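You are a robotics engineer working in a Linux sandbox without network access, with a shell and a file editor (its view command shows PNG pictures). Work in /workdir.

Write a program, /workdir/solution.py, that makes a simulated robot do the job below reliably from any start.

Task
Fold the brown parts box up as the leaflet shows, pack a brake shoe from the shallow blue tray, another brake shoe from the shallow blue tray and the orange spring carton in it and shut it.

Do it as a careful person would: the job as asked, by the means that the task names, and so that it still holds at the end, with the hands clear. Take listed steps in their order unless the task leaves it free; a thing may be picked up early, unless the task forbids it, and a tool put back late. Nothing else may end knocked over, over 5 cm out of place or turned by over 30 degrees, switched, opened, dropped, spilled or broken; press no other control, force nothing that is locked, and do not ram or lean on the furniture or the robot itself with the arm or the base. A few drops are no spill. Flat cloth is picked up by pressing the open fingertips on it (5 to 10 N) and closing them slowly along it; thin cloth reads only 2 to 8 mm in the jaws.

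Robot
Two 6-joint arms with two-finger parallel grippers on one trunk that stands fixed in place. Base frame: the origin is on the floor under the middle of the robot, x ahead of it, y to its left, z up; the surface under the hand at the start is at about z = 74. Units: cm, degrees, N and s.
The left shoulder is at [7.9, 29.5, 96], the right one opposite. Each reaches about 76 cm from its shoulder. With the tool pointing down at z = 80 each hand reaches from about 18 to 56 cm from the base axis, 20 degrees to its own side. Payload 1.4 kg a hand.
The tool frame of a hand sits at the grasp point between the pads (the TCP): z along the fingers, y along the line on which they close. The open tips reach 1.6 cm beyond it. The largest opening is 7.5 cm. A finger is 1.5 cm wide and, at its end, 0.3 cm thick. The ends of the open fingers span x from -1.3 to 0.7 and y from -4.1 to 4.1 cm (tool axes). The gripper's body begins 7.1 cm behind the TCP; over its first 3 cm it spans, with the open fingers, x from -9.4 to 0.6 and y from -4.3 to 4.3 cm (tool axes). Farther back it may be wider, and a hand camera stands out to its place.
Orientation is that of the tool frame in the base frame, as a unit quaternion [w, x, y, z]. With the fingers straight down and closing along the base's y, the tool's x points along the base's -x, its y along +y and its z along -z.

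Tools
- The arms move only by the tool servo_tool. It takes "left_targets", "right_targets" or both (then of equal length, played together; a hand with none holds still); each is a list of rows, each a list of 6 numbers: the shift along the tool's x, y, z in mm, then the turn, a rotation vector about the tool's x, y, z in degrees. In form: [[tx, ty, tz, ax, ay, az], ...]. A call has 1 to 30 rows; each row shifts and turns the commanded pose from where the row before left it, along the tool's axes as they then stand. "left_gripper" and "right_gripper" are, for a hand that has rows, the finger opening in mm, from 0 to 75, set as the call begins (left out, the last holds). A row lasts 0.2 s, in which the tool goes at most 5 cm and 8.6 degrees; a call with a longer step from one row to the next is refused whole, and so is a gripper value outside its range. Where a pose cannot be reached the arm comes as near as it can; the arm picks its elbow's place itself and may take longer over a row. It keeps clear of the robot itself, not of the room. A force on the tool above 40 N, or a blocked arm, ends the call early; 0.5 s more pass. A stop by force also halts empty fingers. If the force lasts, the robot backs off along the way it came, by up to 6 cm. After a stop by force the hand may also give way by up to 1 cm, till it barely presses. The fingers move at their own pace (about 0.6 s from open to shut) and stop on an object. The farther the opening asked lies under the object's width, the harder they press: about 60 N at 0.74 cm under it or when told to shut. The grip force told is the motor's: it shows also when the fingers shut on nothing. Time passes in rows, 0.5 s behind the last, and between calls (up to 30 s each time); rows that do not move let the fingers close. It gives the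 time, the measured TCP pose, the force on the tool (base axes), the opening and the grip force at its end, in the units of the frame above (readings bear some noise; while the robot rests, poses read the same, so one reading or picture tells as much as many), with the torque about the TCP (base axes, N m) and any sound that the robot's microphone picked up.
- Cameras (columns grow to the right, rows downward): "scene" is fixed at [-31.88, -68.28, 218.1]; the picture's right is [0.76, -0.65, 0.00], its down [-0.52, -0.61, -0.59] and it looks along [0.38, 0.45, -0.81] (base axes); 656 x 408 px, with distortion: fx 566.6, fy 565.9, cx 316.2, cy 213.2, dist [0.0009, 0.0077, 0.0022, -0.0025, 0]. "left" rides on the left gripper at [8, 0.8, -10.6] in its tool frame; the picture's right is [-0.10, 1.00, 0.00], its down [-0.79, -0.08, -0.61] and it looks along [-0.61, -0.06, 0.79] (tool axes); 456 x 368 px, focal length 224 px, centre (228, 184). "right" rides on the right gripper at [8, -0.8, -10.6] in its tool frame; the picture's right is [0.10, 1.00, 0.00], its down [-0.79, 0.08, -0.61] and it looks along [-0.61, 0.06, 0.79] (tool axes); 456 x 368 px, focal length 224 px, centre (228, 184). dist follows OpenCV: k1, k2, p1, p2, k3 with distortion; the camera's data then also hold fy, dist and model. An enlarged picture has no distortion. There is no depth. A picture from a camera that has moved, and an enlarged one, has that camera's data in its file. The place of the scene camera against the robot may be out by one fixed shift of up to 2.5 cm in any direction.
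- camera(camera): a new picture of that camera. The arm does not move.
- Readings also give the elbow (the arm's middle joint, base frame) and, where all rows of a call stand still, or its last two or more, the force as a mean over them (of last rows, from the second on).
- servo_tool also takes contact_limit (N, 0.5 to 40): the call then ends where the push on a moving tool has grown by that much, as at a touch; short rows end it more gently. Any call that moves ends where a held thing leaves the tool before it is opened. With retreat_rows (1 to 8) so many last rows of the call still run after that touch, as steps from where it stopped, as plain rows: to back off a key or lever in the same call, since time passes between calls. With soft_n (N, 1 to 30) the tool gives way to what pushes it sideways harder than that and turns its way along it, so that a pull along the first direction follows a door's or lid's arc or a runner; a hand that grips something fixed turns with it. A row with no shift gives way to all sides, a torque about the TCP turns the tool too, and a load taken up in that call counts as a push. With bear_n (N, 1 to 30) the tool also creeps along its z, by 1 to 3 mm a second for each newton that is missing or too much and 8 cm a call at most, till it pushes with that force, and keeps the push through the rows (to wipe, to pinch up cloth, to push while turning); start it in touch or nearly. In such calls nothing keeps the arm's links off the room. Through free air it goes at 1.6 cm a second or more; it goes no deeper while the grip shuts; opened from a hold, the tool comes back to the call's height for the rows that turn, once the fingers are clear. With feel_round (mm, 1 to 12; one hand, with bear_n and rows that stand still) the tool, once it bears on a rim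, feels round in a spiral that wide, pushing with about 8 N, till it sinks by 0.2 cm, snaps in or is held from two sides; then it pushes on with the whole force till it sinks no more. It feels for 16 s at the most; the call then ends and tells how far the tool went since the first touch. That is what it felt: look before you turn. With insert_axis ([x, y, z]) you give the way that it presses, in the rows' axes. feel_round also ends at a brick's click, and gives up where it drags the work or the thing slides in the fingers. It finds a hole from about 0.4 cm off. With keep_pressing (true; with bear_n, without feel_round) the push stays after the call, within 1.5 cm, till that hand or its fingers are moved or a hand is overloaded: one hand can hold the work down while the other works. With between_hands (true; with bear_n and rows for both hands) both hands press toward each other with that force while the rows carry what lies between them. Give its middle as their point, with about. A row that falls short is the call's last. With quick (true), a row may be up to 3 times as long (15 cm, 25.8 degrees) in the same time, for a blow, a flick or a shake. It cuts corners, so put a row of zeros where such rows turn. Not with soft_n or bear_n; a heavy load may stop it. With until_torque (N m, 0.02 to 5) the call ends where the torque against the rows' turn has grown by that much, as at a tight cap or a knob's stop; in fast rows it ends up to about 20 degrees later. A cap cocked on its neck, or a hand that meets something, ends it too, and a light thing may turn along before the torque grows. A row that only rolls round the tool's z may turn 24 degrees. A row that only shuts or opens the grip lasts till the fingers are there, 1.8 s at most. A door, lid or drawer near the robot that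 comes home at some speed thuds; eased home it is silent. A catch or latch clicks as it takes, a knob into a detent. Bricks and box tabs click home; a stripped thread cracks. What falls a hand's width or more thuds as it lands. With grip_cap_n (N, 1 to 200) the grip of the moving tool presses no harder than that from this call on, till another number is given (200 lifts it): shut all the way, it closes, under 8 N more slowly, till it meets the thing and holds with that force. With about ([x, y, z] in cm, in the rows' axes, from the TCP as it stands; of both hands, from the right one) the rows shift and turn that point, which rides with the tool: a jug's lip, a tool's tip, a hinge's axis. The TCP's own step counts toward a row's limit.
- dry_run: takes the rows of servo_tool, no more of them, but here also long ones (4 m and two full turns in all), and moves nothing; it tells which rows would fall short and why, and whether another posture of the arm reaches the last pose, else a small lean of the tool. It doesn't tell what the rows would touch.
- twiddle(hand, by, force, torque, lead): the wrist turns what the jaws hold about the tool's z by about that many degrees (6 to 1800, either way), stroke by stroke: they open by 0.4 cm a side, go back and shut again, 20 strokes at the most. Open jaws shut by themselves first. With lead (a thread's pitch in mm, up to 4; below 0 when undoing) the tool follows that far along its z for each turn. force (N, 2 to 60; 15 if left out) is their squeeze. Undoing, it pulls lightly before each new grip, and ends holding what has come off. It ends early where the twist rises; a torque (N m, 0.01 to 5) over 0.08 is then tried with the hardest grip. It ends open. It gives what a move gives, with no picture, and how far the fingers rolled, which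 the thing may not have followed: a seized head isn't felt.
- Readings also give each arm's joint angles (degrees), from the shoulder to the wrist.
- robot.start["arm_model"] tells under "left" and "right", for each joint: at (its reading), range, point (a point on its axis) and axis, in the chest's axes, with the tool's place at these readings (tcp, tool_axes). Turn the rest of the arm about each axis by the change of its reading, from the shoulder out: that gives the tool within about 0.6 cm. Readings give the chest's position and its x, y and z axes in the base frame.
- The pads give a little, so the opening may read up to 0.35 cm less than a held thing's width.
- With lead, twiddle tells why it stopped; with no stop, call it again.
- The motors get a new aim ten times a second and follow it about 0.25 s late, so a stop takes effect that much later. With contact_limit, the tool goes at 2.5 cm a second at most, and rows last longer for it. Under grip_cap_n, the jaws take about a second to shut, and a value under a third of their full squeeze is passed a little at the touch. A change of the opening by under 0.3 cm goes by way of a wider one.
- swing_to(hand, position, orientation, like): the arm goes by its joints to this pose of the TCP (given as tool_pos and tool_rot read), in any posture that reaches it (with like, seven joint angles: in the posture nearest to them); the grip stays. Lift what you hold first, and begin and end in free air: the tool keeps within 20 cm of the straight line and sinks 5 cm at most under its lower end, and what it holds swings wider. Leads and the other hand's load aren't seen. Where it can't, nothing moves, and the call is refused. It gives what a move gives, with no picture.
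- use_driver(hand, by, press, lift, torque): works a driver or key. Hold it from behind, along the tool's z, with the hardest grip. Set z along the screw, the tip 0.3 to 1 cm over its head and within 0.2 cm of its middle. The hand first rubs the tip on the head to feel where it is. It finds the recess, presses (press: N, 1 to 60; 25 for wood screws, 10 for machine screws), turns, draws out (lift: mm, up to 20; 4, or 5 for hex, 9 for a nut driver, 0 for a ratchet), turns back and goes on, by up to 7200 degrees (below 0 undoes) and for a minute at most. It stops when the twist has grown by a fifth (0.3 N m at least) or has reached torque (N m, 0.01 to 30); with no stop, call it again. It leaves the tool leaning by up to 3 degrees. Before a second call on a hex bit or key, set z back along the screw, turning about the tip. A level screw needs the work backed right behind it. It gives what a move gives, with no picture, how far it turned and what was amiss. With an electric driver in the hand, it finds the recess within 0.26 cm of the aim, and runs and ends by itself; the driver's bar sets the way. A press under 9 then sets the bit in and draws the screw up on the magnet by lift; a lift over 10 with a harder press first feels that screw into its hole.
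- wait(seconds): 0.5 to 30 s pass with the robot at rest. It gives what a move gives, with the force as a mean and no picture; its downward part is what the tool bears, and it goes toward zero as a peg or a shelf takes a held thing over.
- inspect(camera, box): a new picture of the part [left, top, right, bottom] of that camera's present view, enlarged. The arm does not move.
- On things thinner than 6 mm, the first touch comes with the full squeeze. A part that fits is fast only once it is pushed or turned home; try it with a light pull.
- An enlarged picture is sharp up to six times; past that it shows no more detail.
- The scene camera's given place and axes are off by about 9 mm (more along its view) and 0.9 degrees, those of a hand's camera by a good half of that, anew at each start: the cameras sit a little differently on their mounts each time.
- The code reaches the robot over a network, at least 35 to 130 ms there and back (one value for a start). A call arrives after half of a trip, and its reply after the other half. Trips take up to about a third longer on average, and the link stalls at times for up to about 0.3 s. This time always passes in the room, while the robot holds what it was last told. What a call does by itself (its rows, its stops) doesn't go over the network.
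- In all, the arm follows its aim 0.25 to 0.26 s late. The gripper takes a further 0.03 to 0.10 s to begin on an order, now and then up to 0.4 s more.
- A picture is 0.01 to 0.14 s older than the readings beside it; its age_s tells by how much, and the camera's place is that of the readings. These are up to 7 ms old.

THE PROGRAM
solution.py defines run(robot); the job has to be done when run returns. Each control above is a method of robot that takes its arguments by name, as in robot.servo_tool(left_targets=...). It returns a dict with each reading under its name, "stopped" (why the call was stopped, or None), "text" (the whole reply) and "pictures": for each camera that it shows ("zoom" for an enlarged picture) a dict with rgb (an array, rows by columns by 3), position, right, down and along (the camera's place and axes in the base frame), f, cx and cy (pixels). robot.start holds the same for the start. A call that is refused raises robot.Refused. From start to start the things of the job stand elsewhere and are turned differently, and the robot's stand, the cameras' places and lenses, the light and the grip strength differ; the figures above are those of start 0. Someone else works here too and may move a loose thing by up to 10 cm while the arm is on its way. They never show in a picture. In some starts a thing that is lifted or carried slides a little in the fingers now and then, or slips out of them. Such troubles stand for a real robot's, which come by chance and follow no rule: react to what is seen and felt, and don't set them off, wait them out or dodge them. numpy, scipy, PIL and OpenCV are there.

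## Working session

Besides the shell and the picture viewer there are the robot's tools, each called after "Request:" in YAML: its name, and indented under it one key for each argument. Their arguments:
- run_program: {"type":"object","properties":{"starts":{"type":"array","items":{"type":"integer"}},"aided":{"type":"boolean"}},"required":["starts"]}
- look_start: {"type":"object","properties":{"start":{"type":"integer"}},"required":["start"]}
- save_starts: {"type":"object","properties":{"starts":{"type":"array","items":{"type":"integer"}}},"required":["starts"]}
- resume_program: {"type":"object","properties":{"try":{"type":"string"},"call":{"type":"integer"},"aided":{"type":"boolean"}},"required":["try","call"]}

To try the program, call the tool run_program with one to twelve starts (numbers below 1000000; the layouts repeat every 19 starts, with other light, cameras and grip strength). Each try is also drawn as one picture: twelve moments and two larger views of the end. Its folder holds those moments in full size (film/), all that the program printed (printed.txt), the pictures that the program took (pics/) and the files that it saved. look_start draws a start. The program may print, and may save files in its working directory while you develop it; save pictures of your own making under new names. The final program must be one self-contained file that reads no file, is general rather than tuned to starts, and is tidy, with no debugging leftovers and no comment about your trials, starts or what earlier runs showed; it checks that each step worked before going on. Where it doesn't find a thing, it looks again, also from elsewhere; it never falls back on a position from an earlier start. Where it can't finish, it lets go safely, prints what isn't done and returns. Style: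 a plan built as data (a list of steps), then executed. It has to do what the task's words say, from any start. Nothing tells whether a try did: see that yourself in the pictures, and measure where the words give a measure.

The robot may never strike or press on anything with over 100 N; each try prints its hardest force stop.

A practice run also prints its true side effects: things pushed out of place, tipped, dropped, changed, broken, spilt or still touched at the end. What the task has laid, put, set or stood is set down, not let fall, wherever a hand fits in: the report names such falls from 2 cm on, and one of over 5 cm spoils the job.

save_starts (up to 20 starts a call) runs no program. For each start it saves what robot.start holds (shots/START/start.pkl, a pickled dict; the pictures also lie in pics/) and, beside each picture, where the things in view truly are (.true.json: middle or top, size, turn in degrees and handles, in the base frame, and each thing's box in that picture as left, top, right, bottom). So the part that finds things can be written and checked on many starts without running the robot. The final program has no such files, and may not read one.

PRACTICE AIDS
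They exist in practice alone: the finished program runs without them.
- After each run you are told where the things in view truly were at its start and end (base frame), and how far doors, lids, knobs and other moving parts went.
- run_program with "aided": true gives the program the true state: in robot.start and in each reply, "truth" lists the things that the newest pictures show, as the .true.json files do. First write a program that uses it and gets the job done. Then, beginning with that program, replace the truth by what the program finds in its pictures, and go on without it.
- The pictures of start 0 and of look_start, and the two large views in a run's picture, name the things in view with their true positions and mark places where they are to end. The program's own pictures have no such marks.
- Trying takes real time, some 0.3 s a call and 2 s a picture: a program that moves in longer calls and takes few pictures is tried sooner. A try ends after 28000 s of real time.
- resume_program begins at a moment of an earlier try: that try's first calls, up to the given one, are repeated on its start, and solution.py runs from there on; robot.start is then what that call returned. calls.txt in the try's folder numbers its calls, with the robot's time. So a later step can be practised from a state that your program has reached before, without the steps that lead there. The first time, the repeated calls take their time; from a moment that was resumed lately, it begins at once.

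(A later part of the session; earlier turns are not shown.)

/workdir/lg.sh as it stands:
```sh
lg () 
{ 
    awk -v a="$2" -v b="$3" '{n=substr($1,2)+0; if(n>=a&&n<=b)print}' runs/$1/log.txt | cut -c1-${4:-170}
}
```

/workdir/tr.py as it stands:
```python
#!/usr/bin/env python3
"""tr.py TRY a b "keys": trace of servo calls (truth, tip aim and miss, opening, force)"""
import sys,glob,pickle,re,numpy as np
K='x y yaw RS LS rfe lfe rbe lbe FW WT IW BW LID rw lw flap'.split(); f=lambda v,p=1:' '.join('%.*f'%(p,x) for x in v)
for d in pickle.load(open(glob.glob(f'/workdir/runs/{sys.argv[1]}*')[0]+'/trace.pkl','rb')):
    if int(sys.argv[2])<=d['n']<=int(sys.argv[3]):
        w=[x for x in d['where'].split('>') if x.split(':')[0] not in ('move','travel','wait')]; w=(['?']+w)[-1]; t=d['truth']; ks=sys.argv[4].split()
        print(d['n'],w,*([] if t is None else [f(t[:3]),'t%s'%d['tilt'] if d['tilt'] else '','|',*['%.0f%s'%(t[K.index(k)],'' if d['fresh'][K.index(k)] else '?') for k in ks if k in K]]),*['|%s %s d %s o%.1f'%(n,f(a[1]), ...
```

```bash
cd /workdir && . ./lg.sh; lg 093_start66 200 270 130; lg 093_start66 325 505 150
```

```text
[201]   look [37.7 22.8  0.2] e[-1.  -0.1 -0.3] q1.00,0.85,186
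[202] STEP 6 break in the inner wall t=357/346
[205]   look [37.8 22.7  0.2] e[-0.9 -0.2 -0.3] lbe=-14(+3) q0.99,0.93,283
[218]   look [37.8 22.7  0.1] e[-0.9 -0.2 -0.4] rfe=-26 lbe=-13(+4) IW=12(-2) q0.99,0.93,284
[234]   look [37.8 22.7  0.2] e[-0.9 -0.2 -0.3] lbe=-13(+4) q1.00,0.93,284
[250]   look [37.8 22.8  0.3] e[-1.  -0.2 -0.3] lbe=-13(+4) q1.00,0.92,283
[266]   look [37.8 23.   0.3] e[-1.  -0.1 -0.5] lbe=-13(+4) IW=22(-4) q0.99,0.92,280
[266] STEP 7 turn in the right back ear t=451/439
[268]   look [37.7 23.   0.7] e[-1.1 -0.1 -0.1] lbe=-13(+4) q1.00,0.79,106
[326]   look [37.6 23.4  0.2] e[-1.2  0.2  0. ] LS=82(-3) lfe=47(+2) q1.00,0.77,109
[335]   look [37.9 23.4  3.5] e[-1.1  0.2 -0.3] lfe=103(+23) q1.00,0.88,138
[335] STEP 11 roll the front wall over and lock its tabs t=636/655
[339]   look [37.9 23.1  3.6] e[-1.1 -0.1 -0.2] lfe=103(+22) rbe=88(+2) q1.00,0.85,231
[361]   LOOK FAILED [37.9 23.1  3.6] e[-1.1 -0.1 -0.1] LS=84(+5) lfe=103(+18) FW=90(+88) WT=58(+58) IW=122(+95) q1.00,0.20,13
[361]   LOOK FAILED [37.9 23.1  3.6] e[-1.1 -0.1 -0.1] LS=84(+5) lfe=103(+18) FW=90(+88) WT=58(+58) IW=122(+95) q0.90,0.71,48
[398]   look [37.7 23.2  3.7] e[-1.2  0.1 -0.1] RS=89(-2) LS=79 rfe=77(+5) lfe=103(+31) FW=-22(-23) WT=11(+11) IW=57(+30) q1.00,0.85,340
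[401]   look [37.6 23.2  3.9] e[-1.3  0.1 -0. ] rfe=78(+7) lfe=103(+31) rbe=82(-4) lbe=83(-3) FW=-5(-6) WT=-11(-11) IW=49(+22) q1.00,0.87,287
[423]   LOOK FAILED [37.6 23.2  3.9] e[-1.4 -0.  -0. ] RS=91(+10) rfe=78(-29) rbe=82(-4) lbe=83(-3) FW=90(-2) WT=58(+49) IW=122(+47) q1.00,0.55,39
[423]   LOOK FAILED [37.6 23.2  3.9] e[-1.4 -0.  -0. ] RS=91(+10) rfe=78(-29) rbe=82(-4) lbe=83(-3) WT=58(+49) IW=122(+47) q1.00,0.36,29
[454]   look [37.3 21.2  5.8] e[-1.3  2.9  0.1] RS=88(+2) LS=81(-4) rfe=94(+6) lfe=110(+26) rbe=82(-4) lbe=83(-3) FW=23(-30) WT=17(+16) IW=53(-21) q0.
[457]   look [37.4 18.8  5.4] e[-1.2  0.5 -0.2] LS=85 rfe=106(+18) lfe=127(+43) rbe=83(-3) lbe=82(-5) FW=40(-12) WT=5(+4) IW=78(+5) q1.00,0.80,311
[460]   look [37.6 18.4  5.5] e[-1.   0.1 -0.1] rfe=106(+18) lfe=129(+44) rbe=82(-4) lbe=82(-5) FW=41(-12) WT=0 IW=83(+10) q1.00,0.80,345
[479]   look [37.3 18.1  5.3] e[-1.3 -0.1 -0.3] RS=86(-4) LS=85(-5) rfe=110(+20) lfe=129(+39) rbe=82(-4) lbe=82(-5) FW=89(-2) WT=59 IW=122 q1.00,0.80,
[492]    HEARD click, click
[500]   look [37.5 18.3  5.6] e[-1.   0.1 -0.2] RS=90 LS=89 rfe=89 lfe=90 lbe=84(-2) WT=84 IW=96 q1.00,0.97,452
[500] STEP 12 fold up the left wing t=957/975
[503]   look [37.5 18.2  5.6] e[-1.   0.  -0.2] q1.00,0.98,371
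```

```bash
cd /workdir && ./tr.py 093_start66 219 230 "FW WT IW F" | cut -c1-110; echo; ./tr.py 093_start66 340 353 "FW WT IW F" | cut -c1-110; echo; for s in 57 61 68 72 75; do ./tr.py 093_start$s 200 400 "FW WT IW F" | grep ' lift:' | sed -n 2,3p | cut -c1-110; done
```

```text
219 stroke:1006 38.7 22.9 0.5  | -0 -1 13 |L 0.0 -17.4 2.2 d -0.1 0.2 -0.0 o6.7 F -1 1 1
220 stroke:1007 38.7 22.9 0.5  | -0 -1 13 |L 0.0 -17.4 0.7 d 0.0 0.1 0.0 o6.7 F 2 -2 1
221 stroke:1008 38.7 22.9 0.5  | -0 -0 13 |L 0.0 -17.4 0.1 d 0.0 0.2 0.1 o6.7 F 2 -1 5
222 stroke:1009 38.7 22.9 0.3  | -0 0 14 |L 0.0 -17.4 0.1 d -0.0 0.3 0.2 o5.0 F -1 1 4
223 stroke:1010 38.7 22.9 0.3  | -0 -0 14 |L -0.0 -15.0 0.2 d 0.0 0.4 0.1 o5.0 F 2 -3 14
224 stroke:1011 38.7 23.0 0.3  | -0 -0 15 |L -0.0 -15.0 0.2 d -0.0 0.3 0.1 o4.6 F 1 -0 14
225 stroke:1014 38.7 23.0 0.3  | -0 -1 14 |L -0.0 -15.0 0.2 d -0.3 -0.3 0.7 o4.5 F -1 -1 -1
226 stroke:1014 38.7 22.9 0.5  | -0 -1 14 |L -0.0 -15.0 0.2 d -0.1 0.3 0.1 o4.2 F 1 1 13
227 stroke:1016 38.7 22.9 0.5  | -0 -1 14
228 stroke:1017 38.7 22.9 0.5  | -0 -1 14 |L -0.0 -15.0 0.2 d -0.1 0.3 0.0 o4.2 F 0 -2 14
229 stroke:1018 38.7 22.9 0.5  | -0 -1 14 |L -0.0 -15.9 6.1 d 0.2 0.3 -0.7 o6.0 F -3 2 -0
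230 recover:349 38.7 22.9 0.5  | -0 -1 14 |L -0.0 -15.9 6.1 d 0.2 0.3 2.3 o6.0 F -0 -0 -0

340 hold:837 39.0 23.2 3.8  | 0 -0 26 |L -0.0 3.5 0.9 d -0.1 -0.1 -0.1 o7.5 F 0 -0 1
341 hold:839 39.0 23.2 3.8  | 0 -0 26 |L -0.0 3.5 0.3 d -0.1 0.0 0.2 o7.5 F 0 0 19
342 lift:1234 39.0 23.2 3.8  | 0 -0 26 |R -0.0 -22.0 1.5 d -0.0 -0.0 0.2 o0.0 F 0 -1 0
343 lift:1235 39.0 23.2 3.8  | 0 -0 26 |R -0.0 -18.5 0.5 d 0.1 0.0 0.2 o0.0 F -1 -1 0
344 lift:1238 39.0 23.2 3.8  | 2 -1 27 |R -0.0 -6.5 8.5 d -0.4 -0.1 -1.2 o0.0 F -1 -2 0
345 lift:1239 39.0 23.2 3.8  | 2 -1 27 |R 0.0 -16.8 5.3 d 0.0 0.1 0.2 o0.0 F -1 -0 1
346 roll_over:1245 39.0 23.2 3.8  | 2 -1 27 |R -3.0 -16.2 6.0 d -0.1 -0.2 -0.1 o0.0 F 1 -0 -1
347 roll_over:1246 39.0 23.2 3.8  | 2 -1 27 |R -3.0 -16.2 6.0 d -0.2 -0.2 -0.1 o4.5 F 1 1 -1
348 roll_over:1248 39.0 23.2 3.8  | 2 -1 27 |R -3.0 -5.6 7.5 d -1.9 -1.8 -3.3 o4.5 F -1 -2 1
349 roll_over:1250 39.0 23.2 3.8  | 0 -1 27 |R -3.0 -5.2 5.9 d -2.4 -4.3 -4.7 o4.5 F -1 -2 2
350 roll_over:1251 39.0 23.2 3.8  | 0 -1 27 |R -3.0 -5.7 4.1 d -2.5 -3.8 -3.6 o4.5 F -3 -2 5
351 pinch:1259 39.0 23.2 3.5  | -0 0 27 |R -3.0 -5.7 4.1 d -2.0 -5.1 -3.8 o0.0 F -0 -3 6
352 pinch:1260 39.0 23.2 3.5  | 2 0 27 |R -3.0 -8.8 0.3 d 1.2 -0.2 1.0 o0.0 F 1 -4 1
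353 pinch:1261 39.0 23.2 3.5  | 2 0 27 |R -3.0 -8.8 0.3 d 0.9 -0.1 1.0 o2.6 F 1 -1 2

298 lift:1235 39.6 23.5 5.6  | 0 -0 24 |R 0.0 -18.5 0.5 d 0.0 -0.1 0.1 o0.0 F -2 -1 1
299 lift:1238 39.6 23.5 5.6  | 88 8 40 |R 0.0 -6.6 8.6 d -0.2 0.4 -0.0 o0.0 F -1 -2 3
263 lift:1235 38.8 22.7 3.2  | 0 1 21 |R 0.0 -18.5 0.5 d 0.2 -0.2 0.0 o0.0 F -2 -2 1
264 lift:1238 38.8 22.7 3.2  | 90 8 33 |R 0.0 -6.7 8.7 d -0.1 0.5 0.3 o0.0 F -2 -3 3
262 lift:1235 40.0 23.2 4.7  | 0 -0 30 |R -0.0 -18.5 0.5 d 0.1 -0.0 -0.1 o0.0 F -2 -1 1
263 lift:1238 40.0 23.2 4.6  | 86 9 53 |R -0.0 -6.3 8.3 d -0.2 0.3 -0.1 o0.0 F -2 -2 2
301 lift:1235 37.2 23.4 7.8  | 0 -0 26 |R 0.0 -18.5 0.5 d 0.0 0.1 0.1 o0.0 F -1 -1 1
302 lift:1238 37.2 23.4 7.8  | 87 8 43 |R 0.0 -6.5 8.5 d -0.1 0.4 0.1 o0.0 F -2 -4 4
245 lift:1235 37.7 23.5 6.5  | 0 0 17 |R -0.0 -18.5 0.5 d 0.1 -0.4 0.0 o0.0 F -1 -2 2
246 lift:1238 37.7 23.5 6.4  | 90 7 30 |R -0.0 -6.9 8.8 d -0.2 0.4 0.3 o0.0 F -5 -4 2
```

```bash
cd /workdir && . ./lg.sh; lg 093_start61 505 640 130; echo; lg 093_start68 420 490 130;  ./tr.py 093_start68 433 446 "BW LID" | cut -c1-110
```

```text
[508]   look [35.5 18.7 -1.4] e[-0.7  0.4  0.5] flap=44(-2) q1.00,0.92,411
[508] STEP 15 raise the back wall and lid t=993/1003
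[511]   look [35.5 18.6 -1.5] e[-0.7  0.3  0.4] q1.00,0.90,352
[515]    held 0.87
[519]   look [35.3 17.5 -1.8] e[-0.7  0.4  0.4] flap=48 q1.00,0.91,355
[522]    held 0.91
[524]   look [34.  14.1 -2.7] e[-0.7  0.2  0.7] flap=90 q1.00,0.89,228
[541]   look [34.1 14.  -2.9] e[-0.7  0.   0.6] BW=36(-2) flap=51 q1.00,0.86,223
[552]   look [34.2 14.1 -2.9] e[-0.6  0.1  0.6] q1.00,0.87,222
[563]   look [34.2 14.1 -2.9] e[-0.6  0.1  0.2] BW=38 q1.00,0.87,222
[563] STEP 16 pack a brake shoe t=1129/1132
[565]   part 0.81 [ 25.5 -23.   88. ] e[-0.2  0.3  0. ]
[567]   part 0.77 [ 25.5 -23.4  90. ] e[-0.2 -0.1  2. ]
[572]    opening 2.04
[576]   look [34.  14.3 -2.8] e[-0.8  0.3  0.4] q1.00,0.98,87
[582]    brought 8 [29.8 13.5]
[584]   look [34.3 14.3 -3. ] e[-0.5  0.3  0.2] q0.95,0.94,146
[585]   part 0.76 [ 29.7  12.5 260. ] e[-0.3 -0.  -1. ]
[587]   part 0.25 None 
[589]   part 0.76 [ 35.  -23.6  82. ] e[-0.2  0.5  1. ]
[591]   part 0.64 [ 30.8 -23.4  72. ] e[  0.6   1.5 -14. ]
[593]   part 0.72 [ 28.2 -25.2  90. ] e[-0.2 -0.1  2. ]
[595]   part 0.84 [ 28.2 -24.8  88. ] e[-0.2  0.3  0. ]
[600]    opening 2.03
[604]   look [34.1 14.4 -2.8] e[-0.7  0.4  0.4] q0.99,0.99,88
[610]    brought 8 [29.8 13.6]
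[612]   look [34.3 14.3 -3. ] e[-0.5  0.3  0.2] lbe=85(-3) q0.93,0.91,144
[613]   part 0.55 None 
[615]   part 0.10 None 
[617]   part 0.19 None 
[619]   part 0.43 None 
[621]   part 0.63 [ 29.9  14.6 266. ] e[-0.4  1.4  2. ]
[623]   part 0.56 None 
[625]   part 0.09 None 
[627]   part 0.19 None 
[629]   part 0.45 None 
[631]   part 0.63 [ 29.9  14.6 266. ] e[-0.4  1.4  2. ]
[633]   part 0.58 None 
[635]   part 0.10 None 
[637]   part 0.20 None 
[639]   part 0.43 None 

[421]   look [39.1 18.6 -1.4] e[ 0.5  0.1 -0.2] rbe=91(+5) flap=46 q1.00,0.91,450
[421] STEP 15 raise the back wall and lid t=878/900
[424]   look [39.1 18.5 -1.6] e[ 0.5  0.  -0.3] rbe=91(+5) q1.00,0.90,381
[428]    held 1.24
[430]   look [36.6 14.  -2.8] e[ 0.5 -0.1  0. ] rbe=91(+5) flap=89 q0.99,0.91,253
[447]   look [36.7 14.  -3.1] e[ 0.6 -0.   0.4] BW=35(-2) lw=93(+3) flap=50 q0.99,0.81,244
[458]   look [36.7 14.1 -3. ] e[0.6 0.  0.1] BW=35(-4) lw=94(+4) q0.99,0.83,245
[469]   look [36.8 14.2 -3.1] e[ 0.7 -0.   0.3] BW=36(-4) LID=4 rw=86(-3) lw=94(+4) q0.99,0.89,241
[480]   look [36.8 14.3 -3.1] e[ 0.6 -0.   0.4] BW=36(-4) rw=86(-3) lw=94(+4) q0.99,0.91,241
[480] FAILED raise the back wall and lid
[481] END [36.2 14.3 -3.4] t0 RS?=89 LS?=89 rfe?=90 lfe=90 rbe?=88 lbe=87 FW=90 WT=85 IW=94 BW=40 LID=3 rw=89 lw=90 flap=51 t=1036
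433 lift:1385 36.1 14.2 -3.5  | 12 11 |L 0.0 30.2 9.1 d 0.6 0.0 0.3 o0.2
434 lift:1386 36.1 14.2 -3.5  | 84 10 |L 0.0 8.2 23.3 d 0.4 -0.5 0.0 o0.2
435 lift:1387 36.1 14.2 -3.5  | 84 10
436 lift:1388 36.1 14.3 -3.2  | 49 2 |L -0.0 23.3 18.5 d 0.4 0.1 0.3 o0.2
437 lift:1389 36.1 14.3 -3.2  | 46 1 |L -0.0 23.3 18.5 d 0.2 0.1 0.1 o3.0
438 lift:1390 36.1 14.3 -3.2  | 33 1? |L -0.0 23.3 23.5 d 0.1 -0.1 0.1 o3.0
439 go_over_lid:1327 36.1 14.3 -3.2  | 33 1? |L -0.0 38.8 15.7 d 0.3 -0.0 0.1 o0.0
440 go_behind_lid:1335 36.1 14.3 -3.2  | 33 -1 |L 1.0 27.2 9.0 d 0.1 -0.1 -0.0 o0.0
441 act:1351 36.1 14.3 -3.2  | 87 7 |L 1.0 9.3 20.3 d -0.2 -0.3 0.2 o0.0
442 act:1354 36.1 14.3 -3.2  | 90 16 |L 1.0 5.7 19.9 d -0.4 -0.4 0.0 o0.0
443 act:1355 36.1 14.3 -3.2  | 43 3 |L 1.0 24.1 13.6 d 0.2 0.0 0.1 o0.0
444 go_over_lid:1327 36.1 14.3 -3.2  | 38 3? |L 0.0 32.9 22.4 d 0.1 -0.1 0.4 o0.0
445 lift_off:845 36.1 14.0 -3.3  | 37 3? |R 2.0 -5.0 11.3 d -0.3 -0.4 -0.5 o0.0
446 watch:828 36.1 14.0 -3.4  | 37 2 |R -4.3 -27.2 20.0 d -0.1 -0.1 -0.1 o7.5
```

```bash
cd /workdir && sed -i "s/\*(d\['parts'\] if 'parts' in ks else \[\])/*(['%s %s %.0f t%.0f;'%(p[0][0],f(p[1]),p[2],p[3]) for p in d['parts']] if 'parts' in ks else [])/" tr.py; ./tr.py 093_start61 568 583 "parts" | cut -c1-190; . ./lg.sh; for s in 57 66 75; do grep -A3 brought runs/093_start$s/log.txt | grep -E 'brought|part|look' | cut -c1-80 | head -8; done
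```

```text
568 pick_up:1610 34.8 14.0 -3.1  | |R -6.8 -37.6 6.8 d -0.3 -0.1 -0.2 o4.7 b 27.2 -23.4 75.4 88 t0; b 36.7 -24.3 75.4 81 t0; o 46.1 -25.1 75.4 81 t0;
569 pick_up:1611 34.8 14.0 -3.1  | |R -6.7 -38.0 3.8 d -0.1 -0.1 -0.2 o4.7 b 27.2 -23.4 75.4 88 t0; b 36.7 -24.3 75.4 81 t0; o 46.1 -25.1 75.4 81 t0;
570 pick_up:1612 34.8 14.0 -3.1  | |R -6.7 -38.0 1.6 d -0.1 -0.1 -0.2 o4.7 b 27.2 -23.4 75.4 88 t0; b 36.7 -24.3 75.4 81 t0; o 46.1 -25.1 75.4 81 t0;
571 pick_up:1613 34.8 14.0 -3.1  | |R -6.7 -38.0 0.8 d -0.2 -0.1 -0.1 o4.7 b 27.2 -23.4 75.4 88 t0; b 36.7 -24.3 75.4 81 t0; o 46.1 -25.1 75.4 81 t0;
572 pick_up:1614 34.8 14.0 -3.1  | |R -6.7 -38.0 0.8 d -0.2 -0.1 -0.2 o2.0 b 26.9 -23.6 75.4 84 t0; b 36.7 -24.3 75.4 81 t0; o 46.1 -25.1 75.4 81 t0;
573 bring:1637 34.8 14.0 -3.4  | |R -4.2 -16.9 4.1 d -0.3 -2.0 -0.2 o2.0 b 27.7 -4.9 78.8 -111 t3; b 36.7 -24.3 75.4 81 t0; o 46.1 -25.1 75.4 81 t0;
574 bring:1637 34.8 14.0 -3.2  | |R -4.2 -16.9 4.1 d -0.2 0.1 -0.2 o2.0 b 27.9 -3.1 78.7 -100 t2; b 36.7 -24.3 75.4 81 t0; o 46.1 -25.1 75.4 81 t0;
575 bring:1638 34.8 14.0 -3.2  | |R -4.2 -12.9 7.6 d -0.1 0.0 -0.1 o2.0 b 28.3 0.8 82.3 -99 t2; b 36.7 -24.3 75.4 81 t0; o 46.1 -25.1 75.4 81 t0;
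577 bring:1640 34.8 14.0 -3.2  | |R -4.2 -0.9 7.6 d -0.2 -0.0 -0.2 o2.0 b 28.8 13.0 82.1 -99 t2; b 36.7 -24.3 75.4 81 t0; o 46.1 -25.1 75.4 81 t0;
578 set_down:1625 34.8 14.0 -3.2  | |R -4.2 -0.9 1.9 d -0.2 0.0 -0.1 o2.0 b 28.7 13.1 76.6 -99 t2; b 36.7 -24.3 75.4 81 t0; o 46.1 -25.1 75.4 81 t0;
579 set_down:1626 34.8 14.0 -3.2  | |R -4.2 -0.9 0.5 d -0.3 -0.3 0.1 o2.0 b 28.6 12.8 75.4 -99 t2; b 36.7 -24.3 75.4 81 t0; o 46.1 -25.1 75.4 81 t0;
580 set_down:1628 34.8 14.0 -3.2  | |R -4.2 -0.9 0.5 d -0.3 -0.3 0.2 o2.9 b 28.5 12.8 75.3 -99 t0; b 36.7 -24.3 75.4 81 t0; o 46.1 -25.1 75.4 81 t0;
581 set_down:1629 34.8 14.0 -3.2  | |R -4.2 -0.9 3.2 d -0.1 -0.1 -0.3 o2.9 b 28.5 12.8 75.3 -99 t0; b 36.7 -24.3 75.4 81 t0; o 46.1 -25.1 75.4 81 t0;
582 set_down:1630 34.8 14.0 -3.2  | |R -4.2 -0.9 7.7 d -0.2 -0.2 -0.4 o2.9 b 28.5 12.8 75.3 -99 t0; b 36.7 -24.3 75.4 81 t0; o 46.1 -25.1 75.4 81 t0;
583 check:1655 34.8 14.0 -3.2  | |R -4.2 -4.9 9.1 d -0.2 0.0 -0.2 o7.5 b 28.5 12.8 75.3 -99 t0; b 36.7 -24.3 75.4 81 t0; o 46.1 -25.1 75.4 81 t0;
[563]    brought 8 [29.8 13.6]
[565]   look [34.3 14.5 -3.3] e[-1.1 -0.3 -0.8] q0.95,0.86,140
[566]   part 0.74 [ 29.9  13.1 266. ] e[-1.  -0.3  0. ]
[595]    brought 16 [35.  13.5]
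[597]   look [34.4 14.5 -3.3] e[-1.  -0.3 -0.8] q0.92,0.71,99
[598]   part 0.69 [ 34.9  12.5 264. ] e[-1.2 -0.7 -3. ]
[616]    brought 28 [39.4 16.4]
[618] TROUBLE the box does not look as it should act:1547>check:1656>look:814 [3
[721]    brought 8 [30.1 14. ]
[723]   look [34.6 14.7 -3.5] e[-1.   0.  -0.3] rbe=84(-3) lbe=84(-4) q0.95,0.97
[724]   part 0.75 [ 30.1  13.2 264. ] e[-1.1 -0.3 -3. ]
[744]    brought 16 [35.3 13.9]
[746]   look [34.6 14.7 -3.5] e[-1.   0.  -0.3] rbe=84(-3) lbe=84(-4) q0.92,0.79
[747]   part 0.67 [ 35.2  12.9 264. ] e[-1.2 -0.5 -4. ]
[771]    brought 28 [39.6 16.6]
[773] TROUBLE the box does not look as it should act:1547>check:1656>look:814 [3
[489]    brought 8 [30.3 13.4]
[491]   look [34.8 14.1 -3.7] e[ 1.  -0.4 -0.6] lbe=84(-3) IW=96(+4) BW=43(+4) q
[492]   part 0.76 [ 30.4  12.2 258. ] e[ 1.  -0.5 -2. ]
[494]   part 0.62 [ 29.5 -33.   42. ] e[-23.9 -25.5 -46. ]
[518]    brought 20 [39.1 12.3]
[520]   look [34.9 14.2 -3.7] e[ 1.1 -0.3 -0.6] IW=96(+4) LID=-2(-5) q0.92,0.92,
[521]   part 0.59 None 
[523]   part 0.55 None 
```

```bash
cd /workdir && ./tr.py 093_start72 303 314 "FW WT IW F r" | cut -c1-130; sed -n 60,155p s/a_geom.py; grep -E '^ *31[12]\b' runs/093_start72/calls.txt | cut -c1-400
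```

```text
303 lift:1239 37.2 23.4 7.6  | 42 1 26 |R -0.0 -16.8 5.3 d -0.1 0.1 0.0 o0.0 F 0 0 0 r -0 0 -0
304 roll_over:1245 37.2 23.4 7.6  | 42 1 26 |R -3.0 -16.2 6.1 d 0.0 -0.1 -0.1 o0.0 F 2 1 0 r -0 0 -0
305 roll_over:1246 37.2 23.4 7.6  | 42 1 26 |R -3.0 -16.2 6.1 d -0.1 -0.0 -0.1 o4.5 F 1 1 -1 r -0 0 0
306 roll_over:1248 37.2 23.4 7.6  | 90 13 60 |R -3.0 -5.6 7.5 d -0.3 0.3 -0.5 o4.5 F -2 -4 6 r 0 0 0
307 roll_over:1250 37.2 23.4 7.6  | 88 10 92 |R -3.0 -5.2 5.9 d -0.3 -0.2 -0.5 o4.6 F 0 1 7 r -1 1 0
308 roll_over:1251 37.2 23.3 7.6  | 90 11 105 |R -3.0 -5.7 4.1 d -0.3 0.4 0.2 o4.5 F 1 1 10 r 0 1 1
309 pinch:1259 37.2 23.3 7.6  | 90 19 115 |R -3.0 -5.7 4.1 d -0.2 0.1 0.2 o2.2 F 0 -0 12 r -0 0 0
310 pinch:1260 37.2 23.3 7.6  | 90 30 118 |R -3.0 -8.8 3.7 d -0.2 0.6 0.1 o1.7 F -1 -3 -3 r 2 1 0
311 pinch:1261 37.2 23.3 7.6  | 89 24 109 |R -3.0 -8.8 3.7 d 0.1 0.9 0.5 o2.4 F 1 1 2 r 3 1 -0
312 loosen:339 37.2 23.3 7.6  | 84 22 103 |R -3.0 -8.8 3.7 d 0.2 1.0 0.5 o3.4 F 1 1 2 r 3 1 -0
313 recover:349 37.2 23.3 7.6  | 72 18 85 |R -3.0 -8.8 3.7 d -0.0 0.1 2.4 o3.4 F -1 -2 -0 r 2 2 -0
314 recover:349 37.2 23.3 7.6  | 50 14 65 |R -3.0 -8.8 3.7 d -0.1 0.1 5.2 o3.4 F 0 2 -1 r 2 2 -0
# ---------------------------------------------------------------- kinematics

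JOINT_RANGE = np.array([[-148, 173], [-88, 118], [2, 175], [-88, 88], [2, 178], [-118, 118]], float)
STIFFNESS = np.array([1.4, 1.4, 1.4, 0.175, 0.175, 0.175])    # N m a degree
FRICTION_LAG = np.array([0.12, 0.28, 0.28, 0.25, 0.25, 0.12])  # degrees
FLEX = np.array([0, 0.05, 0.01, 0.32, 0.59, 0])                # unread degrees a N m
PLAY = np.array([0, 0.05, 0.28, 0.14, 0.05, 0.31])             # unread degrees
TRUNK_LEAN = from_rotvec([-0.03, -1.07, -0.2])
TRUNK_SHIFT = np.array([-0.07, 0, -0.17])
UPPER_ARM, FOREARM, ELBOW_BEND = 26.4, 25.224, math.atan2(6, 24.5)
SHELF = (16.75, 43, 80.2, 85.6)  # the shelf that bears the arms: front, half width, bottom, top

# The hand's shape, in the tool's frame.
TIP = np.array([-0.15, 0, 1.6])
CUBE = np.array(list(itertools.product((-1, 1), repeat=3)))
FINGER = np.array([(0.6, 0, 1.6), (0.6, 0.3, 1.6), (-0.9, 0, 1.6), (-0.9, 0.3, 1.6), (0.6, 0, -5.5), (0.6, 2.6, -4.8),
                   (-9.4, 0, -5.2), (-9.4, 2.8, -5.2), (0.6, 2.8, -7.3)])
PALM = CUBE * (5.05, 4.8, 1.8) + (-4.35, 0, -7.2)
WRIST = CUBE * (3.3, 3.3, 7) + (-4.4, 0, -14)
CAMERA = CUBE * (5, 2.5, 2.5) + (5.5, 0, -11.5)
HAND = np.vstack([PALM, WRIST, CAMERA])
# What the robot keeps clear of itself: middles and radii; y counts in half openings of the jaws.
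BALLS = np.array([(8.2, 0, -12, 1.8), (-3.8, 0, -17, 2.7), (-7.5, 0, -7.9, 3.9), (-1.7, 0, -7.1, 3.7)]
                 + [(x, side, z, radius) for side in (1, -1)
                    for x, z, radius in ((-7.5, -7.9, 3.4), (-1.7, -7.1, 3.2), (-0.55, -2.9, 1.8), (0, 1, 0.6))])


def arm_base(side):
    return np.array([6.0, 30.0 * side, 96.0])


def joints_for(side, position, axes):
    """The joint angles of a tool pose, and how far (cm) the arm is from being stretched out."""
    wrist = position - 4.40 * axes[:, 0] - 16.62 * axes[:, 2] - arm_base(side)
    yaw = math.atan2(wrist[1], wrist[0])
    out, across = np.array([math.cos(yaw), math.sin(yaw), 0]), np.array([-math.sin(yaw), math.cos(yaw), 0])
    z = axes[:, 2]
    pitch = math.atan2(z @ out, z[2]) % (2 * math.pi)
    link = out * math.sin(pitch) + UP * math.cos(pitch)
    normal = out * math.cos(pitch) - UP * math.sin(pitch)
    sway = math.asin(np.clip(z @ across, -1, 1))
    roll = math.atan2(axes[:, 0] @ np.cross(z, normal), axes[:, 0] @ normal)
    end = wrist - 7.41 * link
    ahead, above = end @ out - 2.0, end[2]
    span = math.hypot(ahead, above)
    bend = math.acos(np.clip((span ** 2 - UPPER_ARM ** 2 - FOREARM ** 2) / (2 * UPPER_ARM * FOREARM), -1, 1))
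    shoulder = math.atan2(ahead, above) - math.atan2(FOREARM * math.sin(bend), UPPER_ARM + FOREARM * math.cos(bend))
    elbow = bend + ELBOW_BEND
    q = np.degrees([-side * yaw, shoulder, elbow, pitch - shoulder - elbow, math.pi / 2 + side * sway, -side * roll])
    return q, UPPER_ARM + FOREARM - span


class Chain:
    """An arm at given joint angles."""

    def __init__(self, side, q):
        yaw, shoulder, elbow, nod, sway, roll = np.radians(
            [-side * q[0], q[1], q[2], q[3], side * (q[4] - 90), -side * q[5]])
        out, across = np.array([math.cos(yaw), math.sin(yaw), 0]), np.array([-math.sin(yaw), math.cos(yaw), 0])

        def lean(angle):
            return out * math.sin(angle) + UP * math.cos(angle)

        link, normal = lean(shoulder + elbow + nod), lean(shoulder + elbow + nod + math.pi / 2)
        z = link * math.cos(sway) + across * math.sin(sway)
        x = normal * math.cos(roll) + np.cross(z, normal) * math.sin(roll)
        p = np.cumsum([arm_base(side), 2.0 * out, UPPER_ARM * lean(shoulder),
                       FOREARM * lean(shoulder + elbow - ELBOW_BEND), 7.41 * link, ZERO], axis=0)
        self.side, self.points = side, p
        self.hinges = np.array([-side * UP, across, across, across, -side * normal, -side * z])
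        self.position = p[5] + 4.40 * x + 16.62 * z
        self.axes = np.column_stack([x, np.cross(z, x), z])
        self.masses = [(1.15, (p[1] + p[2]) / 2), (0.69, p[2] + 0.73 * (p[3] - p[2])),
                       (0.46, p[3] + 6 * link - 4 * normal), (0.37, p[5]), (0.95, p[5] + 7 * z + 0.5 * x)]

    def torques(self, aim):
        """The joint torques (N m) that make the tool push and twist as `aim` asks."""
        levers = self.position + self.axes @ aim.at - self.points
        return np.cross(self.hinges, levers) @ aim.force / 100 + self.hinges @ aim.twist

    def clearance(self, opening):
        """How far the hand and wrist are from the robot's shelf and shoulder."""
        middles = np.vstack([self.position + BALLS[:, :3] * (1, opening / 2, 1) @ self.axes.T, self.points[3]])
        x, y, z = middles.T
        beyond = np.array([x - SHELF[0], np.abs(y) - SHELF[1], np.maximum(SHELF[2] - z, z - SHELF[3])])
        shelf = np.linalg.norm(np.maximum(beyond, 0), axis=0) + np.minimum(beyond.max(axis=0), 0)
        shoulder = np.linalg.norm(middles - arm_base(self.side), axis=1) - 7
        return np.min(np.minimum(shelf, shoulder) - np.append(BALLS[:, 3], 4.2))

    def weight(self):
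        torque = np.zeros(6)
        for count, (mass, centre) in enumerate(self.masses, 2):
            lever, hinge = centre - self.points[:count], self.hinges[:count]
            torque[:count] += 0.0981 * mass * (lever[:, 0] * hinge[:, 1] - lever[:, 1] * hinge[:, 0])
        return torque

311 652.4 s servo_tool
312 653.7 s servo_tool
```

```bash
cd /workdir && for s in 57 68 75; do ./tr.py 093_start$s 200 400 "FW WT IW F r" | grep ' pinch:' | sed -n 2,6p | cut -c1-130; done;  ./tr.py 093_start72 315 318 "R F r" | cut -c1-130; ./tr.py 093_start72 336 343 "FW WT IW F r" | cut -c1-130; ls runs/093_start72 | head; grep -l "can't take" runs/*/log.txt runs/*/printed.txt | head
```

```text
307 pinch:1260 39.6 23.3 5.3  | 91 56 123 |R -3.0 -8.9 2.2 d -0.3 0.2 0.1 o0.8 F 2 3 -2 r 0 1 0
308 pinch:1261 39.6 23.3 5.3  | 88 40 109 |R -3.0 -8.9 2.2 d -0.2 0.8 0.4 o2.6 F -0 0 1 r 1 0 1
309 pinch:1262 39.6 23.3 5.3  | 90 44 119 |R -3.0 -8.1 1.3 d -0.6 -0.1 -1.0 o2.6 F 3 5 1 r -0 1 0
310 pinch:1263 39.6 23.3 5.3  | 90 43 119 |R -3.0 -8.9 1.3 d -0.3 0.5 -0.9 o2.6 F 0 2 -2 r 1 0 -0
311 pinch:1265 39.6 23.3 5.3  | 91 56 123 |R -3.0 -8.9 1.3 d -0.3 -0.1 -0.8 o0.8 F 0 4 0 r -0 0 -0
271 pinch:1260 40.0 23.2 4.6  | 90 41 119 |R -3.0 -8.8 2.8 d -0.2 0.6 -0.1 o1.7 F 2 2 -2 r 2 1 0
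272 pinch:1261 40.0 23.2 4.6  | 88 33 112 |R -3.0 -8.8 2.8 d 0.0 0.7 0.3 o2.5 F 1 2 0 r 2 -0 0
273 pinch:1262 40.0 23.2 4.6  | 90 38 122 |R -3.0 -8.1 1.3 d -0.2 0.0 -0.9 o2.5 F -0 -1 5 r 0 1 -0
274 pinch:1263 40.0 23.2 4.6  | 90 36 122 |R -3.0 -8.8 1.3 d -0.0 0.8 -0.8 o2.6 F 4 8 0 r 2 -0 0
275 pinch:1265 40.0 23.2 4.6  | 91 57 122 |R -3.0 -8.8 1.3 d -0.0 -0.0 -0.9 o0.8 F 1 4 -0 r 0 -0 -0
254 pinch:1260 37.7 23.5 6.4  | 90 32 118 |R -3.0 -8.8 3.5 d 0.1 0.7 -0.0 o1.9 F 3 2 -3 r 3 1 -0
255 pinch:1261 37.7 23.5 6.4  | 88 23 113 |R -3.0 -8.8 3.5 d 0.2 1.0 0.3 o2.6 F 1 1 0 r 3 -0 0
256 pinch:1262 37.7 23.5 6.4  | 90 28 124 |R -3.0 -8.0 1.3 d 0.3 0.3 0.7 o2.6 F 0 0 6 r 1 -0 -0
257 pinch:1263 37.7 23.5 6.4  | 90 28 124 |R -3.0 -8.8 1.3 d 0.5 1.0 0.7 o2.6 F 2 7 -0 r 2 -1 -0
258 pinch:1265 37.7 23.5 6.4  | 91 56 123 |R -3.0 -8.8 1.3 d 0.4 0.2 0.6 o0.8 F 1 2 1 r 0 -1 0
315 resync:330 37.2 23.3 7.8  | |R -3.0 -8.8 3.7 d -0.1 -0.0 5.2 o3.4 F 1 0 -0 r 1 2 -0
316 let_go:851 37.2 23.3 7.8  | |L -0.0 3.5 0.3 d -0.1 0.0 0.3 o7.5 F 1 1 4 r -0 -0 0 |R -2.6 -8.9 9.1 d -0.0 0.0 -0.0 o3.4 F 0 1 
317 recover:349 37.3 23.3 7.8  | |L -0.0 3.5 0.3 d -0.2 -0.1 2.6 o7.5 F 0 -0 -2 r -0 -0 0 |R -2.6 -8.9 9.1 d -0.0 0.0 -0.0 o3.4 F 
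318 resync:330 37.3 23.3 7.8  | |R -2.6 -8.9 9.1 d -0.0 0.0 -0.0 o3.4 F -0 0 -0 r -0 -0 0
336 roll_over:1251 37.3 23.3 7.8  | 81 21 106 |R -3.0 -5.7 4.1 d -0.4 -0.3 -0.2 o4.5 F -1 -3 10 r -1 1 0
337 pinch:1259 37.3 23.3 7.8  | 91 37 130 |R -3.0 -5.7 4.1 d -0.3 -0.6 -0.7 o1.1 F 0 2 9 r -2 -0 1
338 pinch:1260 37.3 23.3 7.8  | 91 50 126 |R -3.0 -8.9 2.9 d -0.4 0.0 0.0 o0.9 F -3 -7 1 r 0 1 0
339 pinch:1261 37.3 23.3 7.8  | 87 33 111 |R -3.0 -8.9 2.9 d -0.1 0.5 0.5 o2.6 F 0 1 2 r 1 0 0
340 pinch:1262 37.3 23.3 7.8  | 90 37 124 |R -3.0 -8.1 1.3 d -0.7 -0.2 -1.0 o2.6 F -0 1 5 r -0 2 0
341 pinch:1263 37.3 23.3 7.8  | 89 37 122 |R -3.0 -8.9 1.3 d -0.3 0.5 -0.8 o2.6 F -3 -4 -0 r 1 1 0
342 pinch:1265 37.3 23.3 7.8  | 91 57 122 |R -3.0 -8.9 1.3 d -0.4 -0.2 -0.8 o0.8 F -0 2 -1 r -0 1 -0
343 pinch:1266 37.3 23.3 7.8  | 90 58 122
calls.txt
film
film.png
log.txt
looks.pkl
pics
printed.txt
solution.py
states.pkl
trace.pkl
runs/093_start72/log.txt
runs/009_start7/printed.txt
runs/010_start7/printed.txt
```

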